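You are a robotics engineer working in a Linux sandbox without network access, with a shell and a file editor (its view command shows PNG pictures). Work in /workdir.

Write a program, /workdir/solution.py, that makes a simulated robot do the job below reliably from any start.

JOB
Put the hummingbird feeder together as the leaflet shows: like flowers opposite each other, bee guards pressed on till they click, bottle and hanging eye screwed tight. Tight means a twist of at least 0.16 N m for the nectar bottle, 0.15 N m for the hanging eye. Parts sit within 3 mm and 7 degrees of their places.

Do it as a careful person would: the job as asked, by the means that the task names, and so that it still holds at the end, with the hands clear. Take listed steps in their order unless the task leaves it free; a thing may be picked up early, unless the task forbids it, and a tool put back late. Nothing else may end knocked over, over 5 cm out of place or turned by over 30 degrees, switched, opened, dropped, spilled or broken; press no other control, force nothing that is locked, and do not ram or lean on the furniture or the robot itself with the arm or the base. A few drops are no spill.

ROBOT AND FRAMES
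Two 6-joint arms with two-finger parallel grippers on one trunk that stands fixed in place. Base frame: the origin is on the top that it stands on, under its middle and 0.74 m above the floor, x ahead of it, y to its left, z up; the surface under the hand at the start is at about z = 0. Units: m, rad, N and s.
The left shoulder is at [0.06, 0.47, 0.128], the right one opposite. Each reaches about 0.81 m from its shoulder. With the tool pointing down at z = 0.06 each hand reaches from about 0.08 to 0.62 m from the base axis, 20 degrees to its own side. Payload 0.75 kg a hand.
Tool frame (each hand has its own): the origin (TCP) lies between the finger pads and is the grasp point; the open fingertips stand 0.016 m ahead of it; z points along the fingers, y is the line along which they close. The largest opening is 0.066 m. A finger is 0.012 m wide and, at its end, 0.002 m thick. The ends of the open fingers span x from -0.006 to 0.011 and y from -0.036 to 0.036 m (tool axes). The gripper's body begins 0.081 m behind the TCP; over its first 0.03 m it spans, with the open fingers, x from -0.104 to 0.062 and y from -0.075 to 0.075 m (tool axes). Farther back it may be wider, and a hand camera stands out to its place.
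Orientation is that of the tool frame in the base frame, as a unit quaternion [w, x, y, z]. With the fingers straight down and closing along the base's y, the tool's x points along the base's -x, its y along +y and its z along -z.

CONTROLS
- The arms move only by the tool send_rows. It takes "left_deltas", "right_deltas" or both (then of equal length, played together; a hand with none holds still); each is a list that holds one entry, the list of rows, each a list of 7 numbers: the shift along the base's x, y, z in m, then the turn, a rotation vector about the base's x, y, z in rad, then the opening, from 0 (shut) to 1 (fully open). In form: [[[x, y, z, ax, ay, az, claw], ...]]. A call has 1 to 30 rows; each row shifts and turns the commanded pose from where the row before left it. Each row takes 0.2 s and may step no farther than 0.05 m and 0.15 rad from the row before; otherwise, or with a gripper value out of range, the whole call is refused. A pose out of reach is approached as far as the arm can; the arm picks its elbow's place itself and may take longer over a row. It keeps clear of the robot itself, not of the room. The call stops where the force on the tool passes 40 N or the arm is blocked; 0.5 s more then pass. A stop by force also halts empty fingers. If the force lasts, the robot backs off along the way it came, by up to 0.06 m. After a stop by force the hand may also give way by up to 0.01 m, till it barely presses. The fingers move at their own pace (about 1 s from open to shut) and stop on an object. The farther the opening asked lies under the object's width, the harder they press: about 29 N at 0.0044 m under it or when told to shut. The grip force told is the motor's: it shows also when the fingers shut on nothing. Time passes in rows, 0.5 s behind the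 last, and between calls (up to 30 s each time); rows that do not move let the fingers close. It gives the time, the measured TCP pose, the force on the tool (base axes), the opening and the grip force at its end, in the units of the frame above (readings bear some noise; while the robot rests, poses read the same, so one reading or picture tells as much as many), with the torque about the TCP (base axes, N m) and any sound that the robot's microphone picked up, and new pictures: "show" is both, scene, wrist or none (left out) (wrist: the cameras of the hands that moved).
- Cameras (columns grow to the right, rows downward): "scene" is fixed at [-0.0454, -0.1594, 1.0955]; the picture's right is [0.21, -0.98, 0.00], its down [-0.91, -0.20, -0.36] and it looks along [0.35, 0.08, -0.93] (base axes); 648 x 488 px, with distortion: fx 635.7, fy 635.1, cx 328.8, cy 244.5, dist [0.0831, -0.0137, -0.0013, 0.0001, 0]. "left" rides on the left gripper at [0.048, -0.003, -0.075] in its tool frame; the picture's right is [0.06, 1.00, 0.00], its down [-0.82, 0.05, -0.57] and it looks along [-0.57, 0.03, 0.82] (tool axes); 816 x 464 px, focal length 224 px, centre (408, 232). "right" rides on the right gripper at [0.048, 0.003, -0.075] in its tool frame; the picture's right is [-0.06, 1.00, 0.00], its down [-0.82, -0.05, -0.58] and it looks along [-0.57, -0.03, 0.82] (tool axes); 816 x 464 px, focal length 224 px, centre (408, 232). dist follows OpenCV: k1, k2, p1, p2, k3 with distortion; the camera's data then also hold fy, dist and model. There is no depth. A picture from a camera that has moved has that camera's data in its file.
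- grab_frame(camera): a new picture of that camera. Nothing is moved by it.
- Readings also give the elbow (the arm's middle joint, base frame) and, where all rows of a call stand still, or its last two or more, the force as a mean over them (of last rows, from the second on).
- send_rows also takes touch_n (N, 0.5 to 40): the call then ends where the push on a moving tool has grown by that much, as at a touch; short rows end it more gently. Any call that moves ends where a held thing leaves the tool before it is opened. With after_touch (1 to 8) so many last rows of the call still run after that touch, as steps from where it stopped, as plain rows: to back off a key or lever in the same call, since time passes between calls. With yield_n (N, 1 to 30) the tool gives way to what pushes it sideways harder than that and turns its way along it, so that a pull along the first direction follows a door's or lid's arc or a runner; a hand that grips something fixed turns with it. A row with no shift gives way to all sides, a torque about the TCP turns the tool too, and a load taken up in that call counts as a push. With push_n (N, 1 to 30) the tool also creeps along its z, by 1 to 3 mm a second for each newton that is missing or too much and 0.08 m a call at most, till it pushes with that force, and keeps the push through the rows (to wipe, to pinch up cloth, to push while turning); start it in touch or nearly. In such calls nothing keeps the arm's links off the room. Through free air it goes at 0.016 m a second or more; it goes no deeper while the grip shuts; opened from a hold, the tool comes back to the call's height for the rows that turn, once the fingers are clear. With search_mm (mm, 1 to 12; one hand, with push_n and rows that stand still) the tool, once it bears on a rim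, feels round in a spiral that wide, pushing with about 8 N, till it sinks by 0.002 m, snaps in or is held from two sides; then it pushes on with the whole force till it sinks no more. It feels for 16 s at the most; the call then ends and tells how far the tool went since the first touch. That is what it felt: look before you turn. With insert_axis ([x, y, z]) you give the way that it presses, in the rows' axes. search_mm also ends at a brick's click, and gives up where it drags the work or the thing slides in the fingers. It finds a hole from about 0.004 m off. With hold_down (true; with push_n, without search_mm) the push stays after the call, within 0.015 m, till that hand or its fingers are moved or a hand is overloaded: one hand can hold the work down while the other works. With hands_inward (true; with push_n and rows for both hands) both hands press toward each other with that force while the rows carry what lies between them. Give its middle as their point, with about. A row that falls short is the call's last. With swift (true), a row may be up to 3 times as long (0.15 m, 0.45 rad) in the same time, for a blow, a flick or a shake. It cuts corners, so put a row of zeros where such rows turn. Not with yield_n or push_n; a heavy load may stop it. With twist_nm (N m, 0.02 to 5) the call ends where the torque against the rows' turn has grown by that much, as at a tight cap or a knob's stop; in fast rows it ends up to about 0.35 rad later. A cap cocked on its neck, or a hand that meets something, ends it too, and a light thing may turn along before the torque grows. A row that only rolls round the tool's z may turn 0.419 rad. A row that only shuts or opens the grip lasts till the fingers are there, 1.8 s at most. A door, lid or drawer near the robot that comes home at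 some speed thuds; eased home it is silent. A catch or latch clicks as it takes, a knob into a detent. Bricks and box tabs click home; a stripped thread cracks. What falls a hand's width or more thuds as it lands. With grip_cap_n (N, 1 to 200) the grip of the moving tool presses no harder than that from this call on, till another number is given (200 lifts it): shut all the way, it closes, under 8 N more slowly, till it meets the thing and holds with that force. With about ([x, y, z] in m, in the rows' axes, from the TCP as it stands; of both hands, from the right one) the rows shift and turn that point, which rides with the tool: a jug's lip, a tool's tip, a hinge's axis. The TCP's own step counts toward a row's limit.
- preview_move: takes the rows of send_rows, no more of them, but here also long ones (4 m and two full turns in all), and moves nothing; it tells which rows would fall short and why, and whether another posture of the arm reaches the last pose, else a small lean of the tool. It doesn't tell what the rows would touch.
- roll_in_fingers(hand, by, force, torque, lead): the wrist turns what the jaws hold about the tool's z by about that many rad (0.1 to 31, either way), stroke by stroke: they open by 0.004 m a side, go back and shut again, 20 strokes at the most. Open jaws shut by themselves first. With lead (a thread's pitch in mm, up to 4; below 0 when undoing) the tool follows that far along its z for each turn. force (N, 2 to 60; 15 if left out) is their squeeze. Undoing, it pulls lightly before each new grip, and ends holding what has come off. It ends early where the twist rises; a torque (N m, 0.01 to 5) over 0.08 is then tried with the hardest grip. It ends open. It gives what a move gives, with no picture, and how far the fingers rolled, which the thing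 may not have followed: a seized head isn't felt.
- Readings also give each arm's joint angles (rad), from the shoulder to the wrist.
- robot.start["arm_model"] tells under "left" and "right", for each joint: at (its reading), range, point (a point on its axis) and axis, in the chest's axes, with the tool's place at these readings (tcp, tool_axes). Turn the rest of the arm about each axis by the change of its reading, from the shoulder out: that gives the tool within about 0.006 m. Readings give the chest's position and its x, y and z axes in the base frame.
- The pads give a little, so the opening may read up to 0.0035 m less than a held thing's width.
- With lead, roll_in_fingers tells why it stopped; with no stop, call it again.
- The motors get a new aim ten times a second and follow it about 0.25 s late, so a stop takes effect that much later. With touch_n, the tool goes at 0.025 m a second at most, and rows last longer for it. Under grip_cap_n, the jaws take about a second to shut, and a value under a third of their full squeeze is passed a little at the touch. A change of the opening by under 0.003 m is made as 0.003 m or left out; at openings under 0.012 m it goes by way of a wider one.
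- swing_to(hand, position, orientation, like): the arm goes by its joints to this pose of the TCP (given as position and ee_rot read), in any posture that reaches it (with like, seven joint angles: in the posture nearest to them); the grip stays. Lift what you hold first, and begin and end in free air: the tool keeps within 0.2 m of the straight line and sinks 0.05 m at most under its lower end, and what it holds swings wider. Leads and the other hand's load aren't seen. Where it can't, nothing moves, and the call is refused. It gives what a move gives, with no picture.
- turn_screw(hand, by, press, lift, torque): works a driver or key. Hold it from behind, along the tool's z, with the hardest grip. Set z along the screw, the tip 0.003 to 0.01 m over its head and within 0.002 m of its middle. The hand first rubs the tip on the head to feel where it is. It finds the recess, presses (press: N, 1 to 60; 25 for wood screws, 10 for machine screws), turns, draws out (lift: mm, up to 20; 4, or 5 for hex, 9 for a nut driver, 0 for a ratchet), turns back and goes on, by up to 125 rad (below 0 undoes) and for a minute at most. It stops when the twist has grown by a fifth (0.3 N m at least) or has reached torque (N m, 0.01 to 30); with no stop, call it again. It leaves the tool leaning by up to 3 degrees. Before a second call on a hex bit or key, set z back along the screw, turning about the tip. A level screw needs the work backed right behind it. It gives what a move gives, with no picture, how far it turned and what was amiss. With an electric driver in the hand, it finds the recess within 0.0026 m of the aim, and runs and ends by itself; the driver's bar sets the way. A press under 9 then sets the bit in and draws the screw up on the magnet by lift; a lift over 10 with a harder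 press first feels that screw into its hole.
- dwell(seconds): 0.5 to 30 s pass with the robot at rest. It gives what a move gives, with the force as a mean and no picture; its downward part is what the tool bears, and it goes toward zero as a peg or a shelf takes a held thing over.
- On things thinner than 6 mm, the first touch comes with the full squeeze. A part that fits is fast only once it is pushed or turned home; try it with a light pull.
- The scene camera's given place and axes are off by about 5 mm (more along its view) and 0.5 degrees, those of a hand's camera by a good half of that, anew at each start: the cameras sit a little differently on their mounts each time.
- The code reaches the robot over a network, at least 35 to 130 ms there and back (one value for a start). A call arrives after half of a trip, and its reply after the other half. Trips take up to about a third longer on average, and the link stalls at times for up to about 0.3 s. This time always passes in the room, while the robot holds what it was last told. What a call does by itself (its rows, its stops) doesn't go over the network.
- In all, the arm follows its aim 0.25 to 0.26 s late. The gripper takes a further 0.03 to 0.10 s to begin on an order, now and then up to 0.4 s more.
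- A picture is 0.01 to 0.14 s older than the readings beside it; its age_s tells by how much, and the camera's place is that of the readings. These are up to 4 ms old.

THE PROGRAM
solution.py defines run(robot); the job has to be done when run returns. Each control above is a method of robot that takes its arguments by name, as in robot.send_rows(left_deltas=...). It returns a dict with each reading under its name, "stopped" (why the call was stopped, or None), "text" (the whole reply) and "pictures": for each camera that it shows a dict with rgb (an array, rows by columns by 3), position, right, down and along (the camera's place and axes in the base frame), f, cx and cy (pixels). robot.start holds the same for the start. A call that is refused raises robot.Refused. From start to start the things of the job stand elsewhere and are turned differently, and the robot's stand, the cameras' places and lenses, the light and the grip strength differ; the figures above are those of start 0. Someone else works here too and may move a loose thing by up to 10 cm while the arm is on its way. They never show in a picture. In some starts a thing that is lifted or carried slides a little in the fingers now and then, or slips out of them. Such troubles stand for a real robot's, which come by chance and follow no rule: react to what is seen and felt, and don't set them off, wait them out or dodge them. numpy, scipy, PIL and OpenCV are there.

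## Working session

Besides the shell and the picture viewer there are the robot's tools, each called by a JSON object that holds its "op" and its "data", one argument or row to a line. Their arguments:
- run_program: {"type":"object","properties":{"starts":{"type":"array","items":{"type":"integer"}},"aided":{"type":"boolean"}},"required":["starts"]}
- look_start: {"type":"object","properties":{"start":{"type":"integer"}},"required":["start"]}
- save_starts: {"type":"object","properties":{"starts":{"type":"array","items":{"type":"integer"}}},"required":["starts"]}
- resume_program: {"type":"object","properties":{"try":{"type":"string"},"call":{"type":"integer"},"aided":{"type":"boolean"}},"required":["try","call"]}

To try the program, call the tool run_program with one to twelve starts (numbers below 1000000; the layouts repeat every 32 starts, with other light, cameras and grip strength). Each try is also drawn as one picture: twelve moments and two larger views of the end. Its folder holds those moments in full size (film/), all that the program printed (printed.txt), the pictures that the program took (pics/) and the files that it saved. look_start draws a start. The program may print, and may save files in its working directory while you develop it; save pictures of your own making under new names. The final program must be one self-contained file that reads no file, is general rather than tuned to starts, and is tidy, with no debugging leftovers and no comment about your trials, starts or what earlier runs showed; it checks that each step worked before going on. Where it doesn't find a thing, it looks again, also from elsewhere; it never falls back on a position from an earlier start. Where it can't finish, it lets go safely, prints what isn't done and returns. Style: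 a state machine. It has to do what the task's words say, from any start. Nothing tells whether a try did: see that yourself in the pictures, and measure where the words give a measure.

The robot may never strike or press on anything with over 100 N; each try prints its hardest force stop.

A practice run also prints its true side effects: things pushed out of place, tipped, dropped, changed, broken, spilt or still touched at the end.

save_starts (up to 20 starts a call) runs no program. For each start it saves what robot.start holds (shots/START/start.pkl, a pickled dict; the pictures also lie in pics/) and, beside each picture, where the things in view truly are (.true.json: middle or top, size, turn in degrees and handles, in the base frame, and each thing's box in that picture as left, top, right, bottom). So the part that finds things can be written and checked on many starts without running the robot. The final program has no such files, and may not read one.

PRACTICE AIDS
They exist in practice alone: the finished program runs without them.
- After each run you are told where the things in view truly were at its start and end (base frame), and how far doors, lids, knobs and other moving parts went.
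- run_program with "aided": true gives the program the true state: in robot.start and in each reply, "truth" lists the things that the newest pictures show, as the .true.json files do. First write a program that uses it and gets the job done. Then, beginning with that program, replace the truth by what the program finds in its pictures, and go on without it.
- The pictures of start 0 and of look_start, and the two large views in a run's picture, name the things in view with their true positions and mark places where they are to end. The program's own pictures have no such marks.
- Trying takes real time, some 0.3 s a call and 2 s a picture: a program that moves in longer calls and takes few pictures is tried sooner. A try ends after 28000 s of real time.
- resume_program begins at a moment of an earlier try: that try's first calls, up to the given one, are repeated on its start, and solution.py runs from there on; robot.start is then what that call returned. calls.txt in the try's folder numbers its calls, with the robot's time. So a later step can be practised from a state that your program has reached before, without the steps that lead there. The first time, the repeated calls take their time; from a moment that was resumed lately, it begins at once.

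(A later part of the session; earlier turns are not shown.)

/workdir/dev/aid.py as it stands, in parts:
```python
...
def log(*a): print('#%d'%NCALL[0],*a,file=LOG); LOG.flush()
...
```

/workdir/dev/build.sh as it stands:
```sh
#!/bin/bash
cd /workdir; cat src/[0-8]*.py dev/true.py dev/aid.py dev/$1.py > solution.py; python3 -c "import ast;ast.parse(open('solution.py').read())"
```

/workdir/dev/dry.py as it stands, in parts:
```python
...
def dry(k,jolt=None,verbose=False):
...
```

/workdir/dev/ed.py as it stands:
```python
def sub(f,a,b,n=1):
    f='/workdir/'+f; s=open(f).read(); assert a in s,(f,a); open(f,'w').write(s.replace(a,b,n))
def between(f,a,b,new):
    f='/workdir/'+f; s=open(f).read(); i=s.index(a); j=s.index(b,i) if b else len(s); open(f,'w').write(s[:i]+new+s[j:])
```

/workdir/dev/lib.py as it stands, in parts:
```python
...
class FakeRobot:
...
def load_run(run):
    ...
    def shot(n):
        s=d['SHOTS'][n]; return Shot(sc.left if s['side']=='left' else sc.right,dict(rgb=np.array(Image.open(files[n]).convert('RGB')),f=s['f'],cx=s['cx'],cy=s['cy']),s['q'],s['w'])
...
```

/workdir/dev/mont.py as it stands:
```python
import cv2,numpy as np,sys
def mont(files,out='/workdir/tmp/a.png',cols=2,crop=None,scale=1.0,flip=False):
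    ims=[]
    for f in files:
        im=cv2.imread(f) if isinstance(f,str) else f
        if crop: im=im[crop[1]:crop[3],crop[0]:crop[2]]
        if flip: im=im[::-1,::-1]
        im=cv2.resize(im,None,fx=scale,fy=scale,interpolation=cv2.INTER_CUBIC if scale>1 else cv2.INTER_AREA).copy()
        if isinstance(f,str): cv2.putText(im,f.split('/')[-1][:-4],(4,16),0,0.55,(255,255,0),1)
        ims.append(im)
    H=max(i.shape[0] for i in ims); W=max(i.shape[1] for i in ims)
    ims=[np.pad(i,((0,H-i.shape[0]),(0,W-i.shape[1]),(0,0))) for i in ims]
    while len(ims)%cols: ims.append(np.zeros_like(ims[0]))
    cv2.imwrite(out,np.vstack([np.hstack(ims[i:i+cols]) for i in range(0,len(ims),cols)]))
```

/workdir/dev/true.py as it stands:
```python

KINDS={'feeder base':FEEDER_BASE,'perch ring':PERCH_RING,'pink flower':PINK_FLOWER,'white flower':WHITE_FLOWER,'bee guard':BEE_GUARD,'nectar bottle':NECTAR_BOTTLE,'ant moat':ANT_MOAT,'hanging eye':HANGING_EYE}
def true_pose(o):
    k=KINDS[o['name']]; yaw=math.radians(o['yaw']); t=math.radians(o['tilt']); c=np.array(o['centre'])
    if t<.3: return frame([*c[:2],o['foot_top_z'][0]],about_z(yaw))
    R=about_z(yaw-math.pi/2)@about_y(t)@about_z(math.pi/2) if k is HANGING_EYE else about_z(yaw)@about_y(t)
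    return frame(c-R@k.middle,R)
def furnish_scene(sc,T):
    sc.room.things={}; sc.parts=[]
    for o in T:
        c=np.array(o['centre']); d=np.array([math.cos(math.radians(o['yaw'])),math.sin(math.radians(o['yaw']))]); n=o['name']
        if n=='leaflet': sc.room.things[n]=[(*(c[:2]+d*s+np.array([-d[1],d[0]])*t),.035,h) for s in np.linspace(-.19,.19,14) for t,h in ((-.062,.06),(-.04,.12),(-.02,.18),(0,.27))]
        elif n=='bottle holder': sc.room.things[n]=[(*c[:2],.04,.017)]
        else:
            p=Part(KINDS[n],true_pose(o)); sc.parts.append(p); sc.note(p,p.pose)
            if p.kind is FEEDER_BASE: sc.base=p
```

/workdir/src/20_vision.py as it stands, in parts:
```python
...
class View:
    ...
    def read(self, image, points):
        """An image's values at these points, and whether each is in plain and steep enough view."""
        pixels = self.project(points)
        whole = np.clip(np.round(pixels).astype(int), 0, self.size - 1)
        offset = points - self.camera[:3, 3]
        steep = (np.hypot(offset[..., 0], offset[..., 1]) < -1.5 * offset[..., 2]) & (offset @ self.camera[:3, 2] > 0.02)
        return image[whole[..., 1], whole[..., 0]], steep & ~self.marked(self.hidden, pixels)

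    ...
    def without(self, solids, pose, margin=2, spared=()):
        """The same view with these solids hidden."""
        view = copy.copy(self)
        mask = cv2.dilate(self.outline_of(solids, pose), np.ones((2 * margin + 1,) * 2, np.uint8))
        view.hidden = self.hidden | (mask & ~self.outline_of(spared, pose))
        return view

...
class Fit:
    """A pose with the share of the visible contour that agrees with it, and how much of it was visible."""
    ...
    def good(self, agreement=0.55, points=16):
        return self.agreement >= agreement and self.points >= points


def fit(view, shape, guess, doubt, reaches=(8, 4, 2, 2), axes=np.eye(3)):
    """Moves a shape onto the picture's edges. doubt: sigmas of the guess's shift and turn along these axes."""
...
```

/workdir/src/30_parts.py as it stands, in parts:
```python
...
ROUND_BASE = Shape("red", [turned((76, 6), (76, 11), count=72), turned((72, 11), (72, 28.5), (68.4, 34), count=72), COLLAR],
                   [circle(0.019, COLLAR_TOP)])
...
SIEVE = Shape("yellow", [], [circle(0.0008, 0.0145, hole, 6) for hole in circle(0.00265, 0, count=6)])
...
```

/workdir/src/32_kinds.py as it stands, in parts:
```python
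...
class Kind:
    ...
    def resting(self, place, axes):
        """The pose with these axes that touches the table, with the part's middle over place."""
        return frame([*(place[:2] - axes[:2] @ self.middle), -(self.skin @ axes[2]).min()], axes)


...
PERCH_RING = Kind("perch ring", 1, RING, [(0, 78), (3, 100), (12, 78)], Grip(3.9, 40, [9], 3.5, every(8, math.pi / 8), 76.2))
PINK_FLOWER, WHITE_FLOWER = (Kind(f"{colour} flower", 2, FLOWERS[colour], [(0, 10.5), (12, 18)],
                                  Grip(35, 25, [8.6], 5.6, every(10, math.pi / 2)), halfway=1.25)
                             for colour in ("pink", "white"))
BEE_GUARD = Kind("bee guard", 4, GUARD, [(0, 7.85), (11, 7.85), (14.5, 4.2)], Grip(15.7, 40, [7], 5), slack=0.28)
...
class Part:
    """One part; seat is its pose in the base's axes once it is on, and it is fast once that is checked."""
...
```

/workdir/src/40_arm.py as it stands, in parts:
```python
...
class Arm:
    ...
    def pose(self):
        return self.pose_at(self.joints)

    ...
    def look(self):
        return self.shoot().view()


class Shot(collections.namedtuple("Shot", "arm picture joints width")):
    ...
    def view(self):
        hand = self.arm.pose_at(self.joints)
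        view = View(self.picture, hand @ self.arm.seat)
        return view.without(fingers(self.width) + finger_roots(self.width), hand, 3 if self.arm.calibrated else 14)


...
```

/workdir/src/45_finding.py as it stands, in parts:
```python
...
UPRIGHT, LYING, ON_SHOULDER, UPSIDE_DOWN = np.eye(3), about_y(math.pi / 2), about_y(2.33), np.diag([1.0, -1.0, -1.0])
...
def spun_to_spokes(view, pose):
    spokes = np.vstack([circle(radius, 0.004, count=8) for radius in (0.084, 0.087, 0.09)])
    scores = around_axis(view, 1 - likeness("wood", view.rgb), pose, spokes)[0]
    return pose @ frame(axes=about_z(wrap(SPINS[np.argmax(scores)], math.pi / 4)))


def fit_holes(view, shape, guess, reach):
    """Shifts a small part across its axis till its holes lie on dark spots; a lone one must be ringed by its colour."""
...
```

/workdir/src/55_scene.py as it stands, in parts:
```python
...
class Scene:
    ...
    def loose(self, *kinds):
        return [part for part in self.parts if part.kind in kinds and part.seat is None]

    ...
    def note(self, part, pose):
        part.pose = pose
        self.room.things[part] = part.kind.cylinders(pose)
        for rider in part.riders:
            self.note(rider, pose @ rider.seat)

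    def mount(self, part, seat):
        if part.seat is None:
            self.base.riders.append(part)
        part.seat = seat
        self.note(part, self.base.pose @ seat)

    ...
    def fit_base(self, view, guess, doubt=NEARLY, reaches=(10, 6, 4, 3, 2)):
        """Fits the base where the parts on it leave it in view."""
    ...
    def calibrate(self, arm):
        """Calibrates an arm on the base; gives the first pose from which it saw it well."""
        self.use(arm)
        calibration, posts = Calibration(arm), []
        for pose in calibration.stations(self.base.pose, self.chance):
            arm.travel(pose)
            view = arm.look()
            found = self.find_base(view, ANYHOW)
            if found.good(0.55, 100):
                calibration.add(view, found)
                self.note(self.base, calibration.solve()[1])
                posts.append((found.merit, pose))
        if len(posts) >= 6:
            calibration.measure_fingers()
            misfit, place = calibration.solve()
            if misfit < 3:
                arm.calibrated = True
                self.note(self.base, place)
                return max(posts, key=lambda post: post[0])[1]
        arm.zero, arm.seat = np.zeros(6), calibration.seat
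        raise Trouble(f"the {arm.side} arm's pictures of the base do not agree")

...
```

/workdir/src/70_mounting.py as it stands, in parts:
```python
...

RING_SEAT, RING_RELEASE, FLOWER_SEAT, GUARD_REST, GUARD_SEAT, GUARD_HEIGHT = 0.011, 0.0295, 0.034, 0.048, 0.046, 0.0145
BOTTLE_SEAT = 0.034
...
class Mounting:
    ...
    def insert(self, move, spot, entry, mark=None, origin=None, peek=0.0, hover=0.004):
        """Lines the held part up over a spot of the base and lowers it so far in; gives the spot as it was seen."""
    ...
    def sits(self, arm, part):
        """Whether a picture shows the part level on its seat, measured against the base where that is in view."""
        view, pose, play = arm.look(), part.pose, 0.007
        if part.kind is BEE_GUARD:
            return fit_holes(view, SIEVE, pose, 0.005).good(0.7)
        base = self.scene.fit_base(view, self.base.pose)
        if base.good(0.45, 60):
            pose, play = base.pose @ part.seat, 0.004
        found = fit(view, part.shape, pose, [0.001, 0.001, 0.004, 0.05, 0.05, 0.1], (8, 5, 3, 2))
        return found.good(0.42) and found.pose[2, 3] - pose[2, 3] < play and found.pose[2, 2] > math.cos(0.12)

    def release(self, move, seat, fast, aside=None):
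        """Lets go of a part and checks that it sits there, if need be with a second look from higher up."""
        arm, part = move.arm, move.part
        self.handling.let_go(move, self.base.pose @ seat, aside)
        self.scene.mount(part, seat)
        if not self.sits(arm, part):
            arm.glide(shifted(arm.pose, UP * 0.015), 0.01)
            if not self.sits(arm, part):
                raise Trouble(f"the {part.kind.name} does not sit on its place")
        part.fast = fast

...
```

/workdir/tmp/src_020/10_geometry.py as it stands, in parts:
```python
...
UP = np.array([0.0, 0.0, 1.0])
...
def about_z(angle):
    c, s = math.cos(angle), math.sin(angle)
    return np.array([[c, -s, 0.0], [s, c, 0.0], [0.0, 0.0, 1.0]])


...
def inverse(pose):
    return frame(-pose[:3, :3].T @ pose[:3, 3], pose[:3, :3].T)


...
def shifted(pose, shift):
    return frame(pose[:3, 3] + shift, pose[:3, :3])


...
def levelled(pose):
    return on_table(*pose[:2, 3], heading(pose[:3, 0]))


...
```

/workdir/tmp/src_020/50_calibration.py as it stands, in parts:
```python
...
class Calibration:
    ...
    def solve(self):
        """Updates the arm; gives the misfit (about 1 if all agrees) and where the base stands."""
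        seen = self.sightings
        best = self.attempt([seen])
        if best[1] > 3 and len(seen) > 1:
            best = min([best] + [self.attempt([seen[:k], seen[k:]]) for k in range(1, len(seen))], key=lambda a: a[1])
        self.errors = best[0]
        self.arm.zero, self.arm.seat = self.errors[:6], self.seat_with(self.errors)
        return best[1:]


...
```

```bash
cd /workdir; cat dev/st.py; cat dev/dry.py; cat dev/dry2.sh; cat dev/ed.py
```

```text
# seat checks replayed
from lib import *
for r in sorted(glob.glob('/workdir/runs/02[23]_*')):
    run=r.split('/')[-1]; sc,d,shot=load_run(run); out=[]; L=open(r+'/log.txt').read().split('\n'); B=None; sc.base.riders=[]
    ns={int(l.split()[0][1:]):l for l in L if '  ON ' in l and 'guard' not in l and 'bottle' not in l and 'eye' not in l or 'does not sit' in l}
    for f in d['FITS']:
        if f[1]=='red' and f[2][2,3]<.01 and f[4]>.45: B=levelled(f[3])
        if f[0] in ns and f[1] in('pink','white','green') and f[2][2,3]>.005:
            l=ns.pop(f[0]); k={'pink':PINK_FLOWER,'white':WHITE_FLOWER}.get(f[1]) or (ANT_MOAT if f[2][2,3]>.1 else PERCH_RING)
            if k is ANT_MOAT: B=on_table(*f[2][:2,3]); sc.mount(Part(NECTAR_BOTTLE,B),frame(UP*.034))
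            sc.base.pose=B; p=Part(k,f[2]); sc.mount(p,inverse(B)@f[2]); v=shot(f[0]).view(); b=sc.fit_base(v,B); ok=b.good(.45,60); P=b.pose@p.seat if ok else p.pose
            g=fit(v,p.shape,P,[0.001,0.001,0.004,0.05,0.05,0.1],(8,5,3,2)); out.append('%s b%.2f/%d %.2f dz%.1f t%.1f'%(k.name[:2],b.agreement,b.points,g.agreement,(g.pose-P)[2,3]*1000,math.degrees(math.acos(g.pose[2,2]))))
    print(run,' | '.join(out[:7]))
# kinematic dry run: perfect arms, no vision
from lib import *
import lib,time,traceback
class Dummy:
    def without(s,*a,**k): return s
    def share(s,*a): return 1
def dry(k,jolt=None,verbose=False):
    job=Job(FakeRobot(k)); sc=job.scene; T=true_things(k); furnish_scene(sc,T); sc.parts.remove(sc.base); job.mounting.base=sc.base; sc.room.things.pop('leaflet',None)
    o=[o for o in T if o['name']=='leaflet']; o=o[0] if o else dict(centre=[.62,0],yaw=-90); y=math.radians(o['yaw']+90)
    sc.room.put_leaflet(on_table(*o['centre'][:2],y)@frame([-.092,0,0])); rng=np.random.default_rng(k+100*(jolt or 0))
    for p in sc.loose(NECTAR_BOTTLE):
        if not p.upright:
            for _ in range(200):
                P=p.kind.resting(p.place,about_z(rng.uniform(0,6.28))@LYING); c=np.array(p.kind.cylinders(P))
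                if (sc.room.margin(c[:,:2],[p])-c[:,2]).min()>.002: sc.note(p,P); break
    if jolt:
        p=([sc.base]*4+sc.parts)[rng.integers(4+len(sc.parts))]
        for _ in range(200):
            a=rng.uniform(0,6.28); P=shifted(p.pose,about_z(a)[:,0]*rng.uniform(.05,.1)); c=np.array(p.kind.cylinders(P))
            if (sc.room.margin(c[:,:2],[p])-c[:,2]).min()>.004 and abs(P[1,3])<.53: sc.note(p,P); break
    Q={a:a.solve(a.home) for a in sc.arms}; M=[]; cur=[None]; gaps=[1]
    for a in sc.arms: a.aim=Q[a]; a.adrift=False; a.lead*=0
    Arm.joints=property(lambda a:Q[a]); Arm.width=property(lambda a:max(a.opening,cur[0].grip.width if cur[0] else 0)); Arm.look=lambda a:Dummy()
    def send(a,aims,free=True,**o):
        for q in aims: assert (q>a.limits[:,0]-.02).all() and (q<a.limits[:,1]+.02).all(),'limit'
        a.aim=Q[a]=aims[-1]; return 'twist' if 'twist_nm' in o and rng.random()<.4 else None
    Arm.send=send; Arm.bearing=lambda a,q,f:(setattr(a.link,'clicks',a.link.clicks+1),q)[1]; Mounting.tighten=lambda s,q:True
    lib.fit=lambda v,s,g,*a,**k:Fit(g,1,200); lib.fit_resting=lambda v,k,g:Fit(g,1,200); lib.fit_holes=lambda v,k,g,r:Fit(g,1,200)
    def take(h,m): cur[0]=m; M.append(m.part.kind.name.split()[-1][:2]+m.arm.side[0].upper()*(m.arm is sc.left)+('%d'%round(math.degrees(angle_between((m.part.pose@m.grasp)[:3,2],-UP)))).lstrip('0')+('^' if not m.part.upright and m.goal[2,2]>.9 else '' if m.goal[2,3]>.02 and m.part.upright else '>')); _take(h,m)
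    Handling.take=take
    st=State.RING; t=time.time()
    try:
        while st is not State.FINISH and len(M)<45: st=getattr(job,st.name.lower())()
    except Trouble as e: M.append(f'TROUBLE {e} base {sc.base.place}')
    except AssertionError as e: M.append('ASSERT '+traceback.format_exc()[-600:])
    return M,time.time()-t,job
_take=Handling.take; _j=Arm.joints; _w=Arm.width
def one(k,j=0):
    Arm.joints,Arm.width=_j,_w
    return dry(k,j)
if __name__=='__main__':
    N=[]
    for j in eval(sys.argv[1]):
      for k in eval(sys.argv[2]):
        M,t,job=one(k,j); N.append(len(M))
        if len(M)>int(sys.argv[3]) or M[-1][:4] in('TROU','ASSE') or not job.scene.mounted(HANGING_EYE): print(k,j,len(M),'%.0fs'%t,' '.join(m for m in M if len(m)>2),flush=True)
    print('moves',np.mean(N),max(N))
(timeout 570 python3 dry.py $1 "range(0,32,2)" $2 > ../tmp/d0.txt 2>&1 &  timeout 570 python3 dry.py $1 "range(1,32,2)" $2 > ../tmp/d1.txt 2>&1; wait); cat ../tmp/d0.txt ../tmp/d1.txt | cut -c1-230
def sub(f,a,b,n=1):
    f='/workdir/'+f; s=open(f).read(); assert a in s,(f,a); open(f,'w').write(s.replace(a,b,n))
def between(f,a,b,new):
    f='/workdir/'+f; s=open(f).read(); i=s.index(a); j=s.index(b,i) if b else len(s); open(f,'w').write(s[:i]+new+s[j:])
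```

```bash
cd /workdir; grep -h "  ON perch" runs/02[0-3]*/log.txt | cut -c1-100 | head -20; cd dev; export OMP_NUM_THREADS=1; timeout 500 python3 st.py
```

```text
#85   ON perch ring T(301 -26 z12 yaw-41 tilt0) T(301 -27 z0 yaw95 tilt0)
#84   ON perch ring T(316 13 z12 yaw0 tilt0) T(317 14 z0 yaw-89 tilt0)
#84   ON perch ring T(285 -40 z12 yaw16 tilt0) T(286 -40 z0 yaw-74 tilt0)
#91   ON perch ring T(263 -38 z12 yaw84 tilt0) T(262 -38 z0 yaw84 tilt0)
#83   ON perch ring T(187 -22 z12 yaw-108 tilt0) T(188 -22 z0 yaw72 tilt0)
#90   ON perch ring T(301 -26 z12 yaw95 tilt0) T(302 -27 z0 yaw95 tilt0)
#87   ON perch ring T(262 -37 z12 yaw176 tilt0) T(261 -37 z0 yaw87 tilt0)
#86   ON perch ring T(176 37 z12 yaw-32 tilt0) T(177 38 z0 yaw148 tilt0)
#85   ON perch ring T(285 -38 z12 yaw104 tilt0) T(285 -38 z0 yaw-75 tilt0)
#88   ON perch ring T(264 -44 z12 yaw84 tilt0) T(264 -44 z0 yaw83 tilt0)
#86   ON perch ring T(329 28 z12 yaw-129 tilt0) T(329 29 z0 yaw-85 tilt0)
#263   ON perch ring None None
#211   ON perch ring None None
#234   ON perch ring T(378 71 z12 yaw-130 tilt0) T(378 70 z0 yaw-85 tilt0)
022_start32 pe b0.70/201 0.48 dz2.5 t0.8 | wh b0.96/228 0.83 dz-0.6 t0.6 | wh b1.00/221 0.62 dz-1.2 t2.0 | pi b0.98/198 0.78 dz-0.4 t0.8 | pi b0.97/190 0.69 dz-0.4 t0.7
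022_start45 pe b0.71/221 0.51 dz3.2 t1.0 | pi b0.99/223 0.78 dz-0.4 t0.6 | pi b1.00/218 0.69 dz-0.4 t1.0 | wh b0.99/180 0.62 dz-1.2 t3.2 | wh b0.99/193 0.87 dz0.5 t0.8 | an b0.83/103 0.87 dz-1.2 t0.5
022_start49 pe b0.40/203 0.51 dz1.9 t1.5 | wh b0.94/177 0.82 dz-0.3 t0.3 | pi b0.92/180 0.67 dz-0.5 t0.9 | wh b1.00/156 0.68 dz-1.1 t1.6 | pi b0.89/151 0.67 dz0.4 t0.7
022_start60 pe b0.91/140 0.54 dz3.7 t2.0 | wh b0.99/216 0.64 dz-1.3 t1.5 | pi b0.81/192 0.64 dz0.7 t0.9 | wh b0.75/187 0.81 dz-0.4 t0.6 | pi b0.93/216 0.64 dz-0.2 t1.1 | an b0.86/107 0.88 dz-0.9 t0.3
022_start67 pe b0.73/236 0.57 dz2.7 t0.8 | pi b0.99/213 0.75 dz0.4 t2.0 | wh b0.94/199 0.69 dz0.5 t1.2 | wh b0.90/198 0.85 dz0.5 t1.2 | pi b0.96/179 0.74 dz0.5 t0.9 | an b0.91/96 0.88 dz-1.0 t0.5
022_start74 pe b0.63/231 0.56 dz4.1 t0.6 | wh b0.99/213 0.66 dz-1.2 t2.3 | wh b0.99/213 0.79 dz-0.1 t0.5 | pi b1.00/174 0.61 dz-0.0 t0.6 | pi b1.00/151 0.83 dz-0.2 t0.9 | an b0.91/90 0.87 dz0.2 t0.5
023_start32 pe b0.58/236 0.62 dz3.4 t0.5 | wh b0.99/233 0.61 dz-1.2 t0.6 | pi b0.99/204 0.83 dz-0.5 t0.5 | wh b1.00/195 0.71 dz-0.9 t1.5 | pi b1.00/172 0.78 dz-4.4 t2.3
023_start37 pe b0.57/239 0.56 dz3.4 t0.9 | pi b0.99/209 0.72 dz-1.7 t0.3 | pi b0.97/181 0.67 dz-0.0 t0.8 | wh b0.92/170 0.71 dz-1.0 t1.0 | wh b0.89/160 0.71 dz0.2 t0.8
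023_start42 pe b0.84/238 0.56 dz2.0 t0.8 | wh b1.00/212 0.62 dz-0.0 t1.4 | pi b0.84/184 0.75 dz1.6 t1.0 | pi b0.94/205 0.87 dz3.8 t1.1 | pi b0.94/204 0.87 dz3.4 t1.1 | pi b0.95/194 0.87 dz2.9 t0.9 | pi b0.94/206 0.90 dz3.9 t1.4
023_start49 
```

```bash
cd /workdir/dev; export OMP_NUM_THREADS=1; cat > st2.py <<'E'
from lib import *
for r in sorted(glob.glob('/workdir/runs/02[23]_*')):
    run=r.split('/')[-1]; sc,d,shot=load_run(run); L=open(r+'/log.txt').read().split('\n'); B=None; sc.base.riders=[]
    ns={int(l.split()[0][1:]):l for l in L if '  ON perch' in l}
    for f in d['FITS']:
        if f[1]=='red' and f[2][2,3]<.01 and f[4]>.45: B=levelled(f[3])
        if f[0] in ns and f[1]=='green' and f[2][2,3]>.005:
            ns.pop(f[0]); k=PERCH_RING
            sc.base.pose=B; p=Part(k,shifted(f[2],UP*.001)); sc.mount(p,inverse(B)@p.pose); v=shot(f[0]).view(); b=sc.fit_base(v,B); ok=b.good(.45,60); P=b.pose@p.seat if ok else p.pose
            out=[]
            for vv in (v, v.without(ROUND_BASE.solids,b.pose if ok else B)):
              for spin in (0,1):
                Q=spun_to_spokes(vv,P) if spin else P
                g=fit(vv,p.shape,Q,[0.001,0.001,0.004,0.05,0.05,0.1],(8,5,3,2)); out.append('%.2f/%d dz%.1f t%.1f'%(g.agreement,g.points,(g.pose-P)[2,3]*1000,math.degrees(math.acos(g.pose[2,2]))))
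            print(run,f[0],' | '.join(out))
E
timeout 500 python3 st2.py; ls ../runs/022_start32/o0086* ../runs/022_start32/o008[3-9]*
```

```text
022_start32 90 0.48/784 dz1.5 t0.8 | 0.48/784 dz1.5 t0.8 | 0.80/388 dz1.1 t0.5 | 0.80/388 dz1.1 t0.5
022_start45 87 0.51/655 dz2.2 t1.0 | 0.51/655 dz2.2 t1.0 | 0.75/362 dz1.7 t0.3 | 0.75/362 dz1.7 t0.3
022_start49 86 0.51/687 dz0.9 t1.6 | 0.51/687 dz0.9 t1.6 | 0.77/323 dz0.5 t1.2 | 0.77/323 dz0.5 t1.2
022_start60 85 0.54/553 dz2.7 t2.0 | 0.54/553 dz2.7 t2.0 | 0.72/316 dz1.8 t0.7 | 0.72/316 dz1.8 t0.7
022_start67 88 0.56/788 dz1.7 t0.8 | 0.56/788 dz1.7 t0.8 | 0.79/433 dz1.1 t0.5 | 0.79/433 dz1.1 t0.5
022_start74 86 0.56/660 dz3.1 t0.6 | 0.56/660 dz3.1 t0.6 | 0.79/319 dz2.8 t0.7 | 0.79/319 dz2.8 t0.7
023_start32 263 0.63/829 dz2.5 t0.5 | 0.63/829 dz2.5 t0.5 | 0.91/455 dz2.2 t0.4 | 0.91/455 dz2.2 t0.4
023_start37 211 0.55/839 dz2.4 t0.9 | 0.56/839 dz2.3 t0.9 | 0.86/459 dz2.0 t0.7 | 0.86/459 dz2.0 t0.7
023_start42 234 0.56/828 dz1.0 t0.8 | 0.56/828 dz1.0 t0.8 | 0.84/444 dz0.8 t0.4 | 0.84/444 dz0.8 t0.4
../runs/022_start32/o0083_base.jpg
../runs/022_start32/o0083_green.jpgls: cannot access '../runs/022_start32/o0086*': No such file or directory
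```

```bash
cd /workdir; cat > tmp/p.py <<'E'
import sys; sys.path.insert(0,'/workdir/dev')
from ed import *
sub('src/70_mounting.py','= 0.011, 0.0295, 0.034','= 0.012, 0.0295, 0.034')
between('src/70_mounting.py','        view, pose, play = arm.look()','    def release',
'''        view, pose = arm.look(), part.pose
        if part.kind is BEE_GUARD:
            return fit_holes(view, SIEVE, pose, 0.005).good(0.7)
        base = self.scene.fit_base(view, self.base.pose)
        if base.good(0.45, 60):
            pose = base.pose @ part.seat
        if part.kind is PERCH_RING:
            view = view.without(ROUND_BASE.solids, pose @ inverse(part.seat))
        found = fit(view, part.shape, pose, [0.001, 0.001, 0.004, 0.05, 0.05, 0.1], (8, 5, 3, 2))
        return found.good(0.42) and found.pose[2, 3] - pose[2, 3] < 0.006 and found.pose[2, 2] > math.cos(0.12)

''')
sub('src/50_calibration.py','if best[1] > 3 and','if best[1] > 3 and')
sub('src/55_scene.py','if misfit < 3:','if misfit < 4:')
sub('dev/dry.py',"lib.fit_holes=lambda v,k,g,r:Fit(g,1,200)","lib.fit_holes=lambda v,k,g,r:Fit(g,1,200); lib.fit_close=lambda v,k,g:Fit(g,1,200)")
sub('dev/dry.py',"    Q={a:a.solve","""    if FLIP:
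        for p in [sc.loose(PINK_FLOWER)[0],sc.loose(WHITE_FLOWER)[1]]+sc.loose(BEE_GUARD)[:3]:
            sc.note(p,p.kind.resting(p.place,about_z(rng.uniform(0,6.28))@(UPSIDE_DOWN if p.kind is not BEE_GUARD else [UPSIDE_DOWN,LYING,ON_SHOULDER][rng.integers(3)])))
    Q={a:a.solve""")
sub('dev/dry.py',"class Dummy","import os; FLIP=os.environ.get('FLIP')\nclass Dummy")
E
python3 tmp/p.py; cd dev; export OMP_NUM_THREADS=1; cat lib.py | head -40; FLIP=1 timeout 500 python3 dry.py [0] "range(0,6)" 10
```

```text
import glob,pickle,json,sys
sys.path.insert(0,'/workdir/dev')
from mont import mont
for _f in sorted(glob.glob('/workdir/src/[0-8]*.py')): exec(compile(open(_f).read(),_f,'exec'))
np.set_printoptions(precision=4, suppress=True, linewidth=200)
from scipy.optimize import least_squares
def campose(p): return frame(p['position'],Rotation.from_matrix(np.array([p['right'],p['down'],p['along']]).T).as_matrix())
def toolpose(r,h):
    w,x,y,z=r[h+'_ee_rot']; return frame(r[h+'_position'],Rotation.from_quat([x,y,z,w]).as_matrix())
def draw(view,items,scale=2,pad=25,box=None):
    im=cv2.resize(np.clip(view.rgb,0,255).astype(np.uint8)[:,:,::-1],None,fx=scale,fy=scale,interpolation=cv2.INTER_CUBIC); U=[]
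    for shape,pose in items:
        P,n,r=view.contour(shape,pose); u=view.project(carry(pose,P)); U.append(u)
        for w in u: cv2.circle(im,tuple(np.round((w+.5)*scale*8-4).astype(int)),5,(255,255,0),-1,cv2.LINE_AA,3)
    U=np.vstack(U)
    if box is None:
        if not len(U): return im[:50,:50]
        box=np.r_[np.maximum(U.min(0)-pad,0),U.max(0)+pad]
    b=(np.array(box)*scale).astype(int); return im[b[1]:b[3],b[0]:b[2]]
def sq(im,n=380):
    s=n/max(im.shape[:2]); return cv2.resize(im,None,fx=s,fy=s,interpolation=cv2.INTER_AREA if s<1 else cv2.INTER_CUBIC)
def refine_shape(make,s0,free,views,poses,doubt,reaches=(4,3,2,2),sig=3.0):
    """views with poses; optimise shape params (mm). Correspondences by nearest model vertex pairs."""
    s=dict(s0)
    for reach in reaches:
        sh=make(s); H=np.zeros((len(free),)*2); g=np.zeros(len(free))
        for i,v in enumerate(views):
            f=fit(v,sh,poses[i],doubt,(reach,2)); poses[i]=f.pose
            if not f.good(0.4): continue
            P,n,r=v.contour(sh,f.pose); u=v.project(carry(f.pose,P)); o,ok=v.edges(sh.colour,u,n,r,reach)
            P,n,u,o=P[ok],n[ok],u[ok],o[ok]
            allv=np.vstack(list(sh.solids)+list(sh.holes)); k=np.argmin(((P[:,None]-allv[None])**2).sum(-1),1)
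            J=[]
            for nm in free:
                s2=make(dict(s,**{nm:s[nm]+0.01})); d=(np.vstack(list(s2.solids)+list(s2.holes))-allv)[k]
                J.append(np.sum((v.project(carry(f.pose,P+d))-u)*n,1)/0.01)
            mv=[np.broadcast_to(a,P.shape) for a in np.eye(3)]+[np.cross(a,P) for a in np.eye(3)]
            Jp=np.stack([np.sum((v.project(carry(f.pose,P+1e-5*m))-u)*n,1)/1e-5 for m in mv],1); J=np.stack(J,1)
            w=1/(1+(o/(reach/2))**2)**2
            A=np.linalg.inv(Jp.T@(Jp*w[:,None])+np.diag(1/np.square(doubt))); Bm=J.T@(Jp*w[:,None])
0 0 26 18s riL ba> fl40> fl27^ fl12 flL40> fl22^ gu14> gu38^ gu27> gu38^ gu40> gu38^ bo30> bo45^ eyL39^
1 0 29 25s fl20> ey26> riL ey39^ ba> fl40> fl22^ fl20> fl40> fl22^ gu40> gu33^ gu40> gu33^ guL40> gu8> gu38^ bo5^
2 0 24 16s riL fl40> ba> fl40> fl27^ fl40> fl27^ gu30^ gu40^ gu35^ bo1> bo46^ eyL39^
3 0 23 17s riL ba> fl40> fl40> fl27^ fl27^ gu30> gu11> gu40^ gu40^ gu33^ eyL24^
4 0 23 13s riL fl> ba> fl40> fl27^ fl40> fl27^ fl24 gu45^ gu25^ gu35^ bo45^ ey49^
5 0 25 18s gu> riL mo> ba12> fl40> fl27^ fl40> fl22^ gu25^ gu35^ gu40> gu18^ bo45^ eyL19^
moves 25.0 29
```

```bash
cd /workdir; bash dev/build.sh full
```

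```text
(no output)
```

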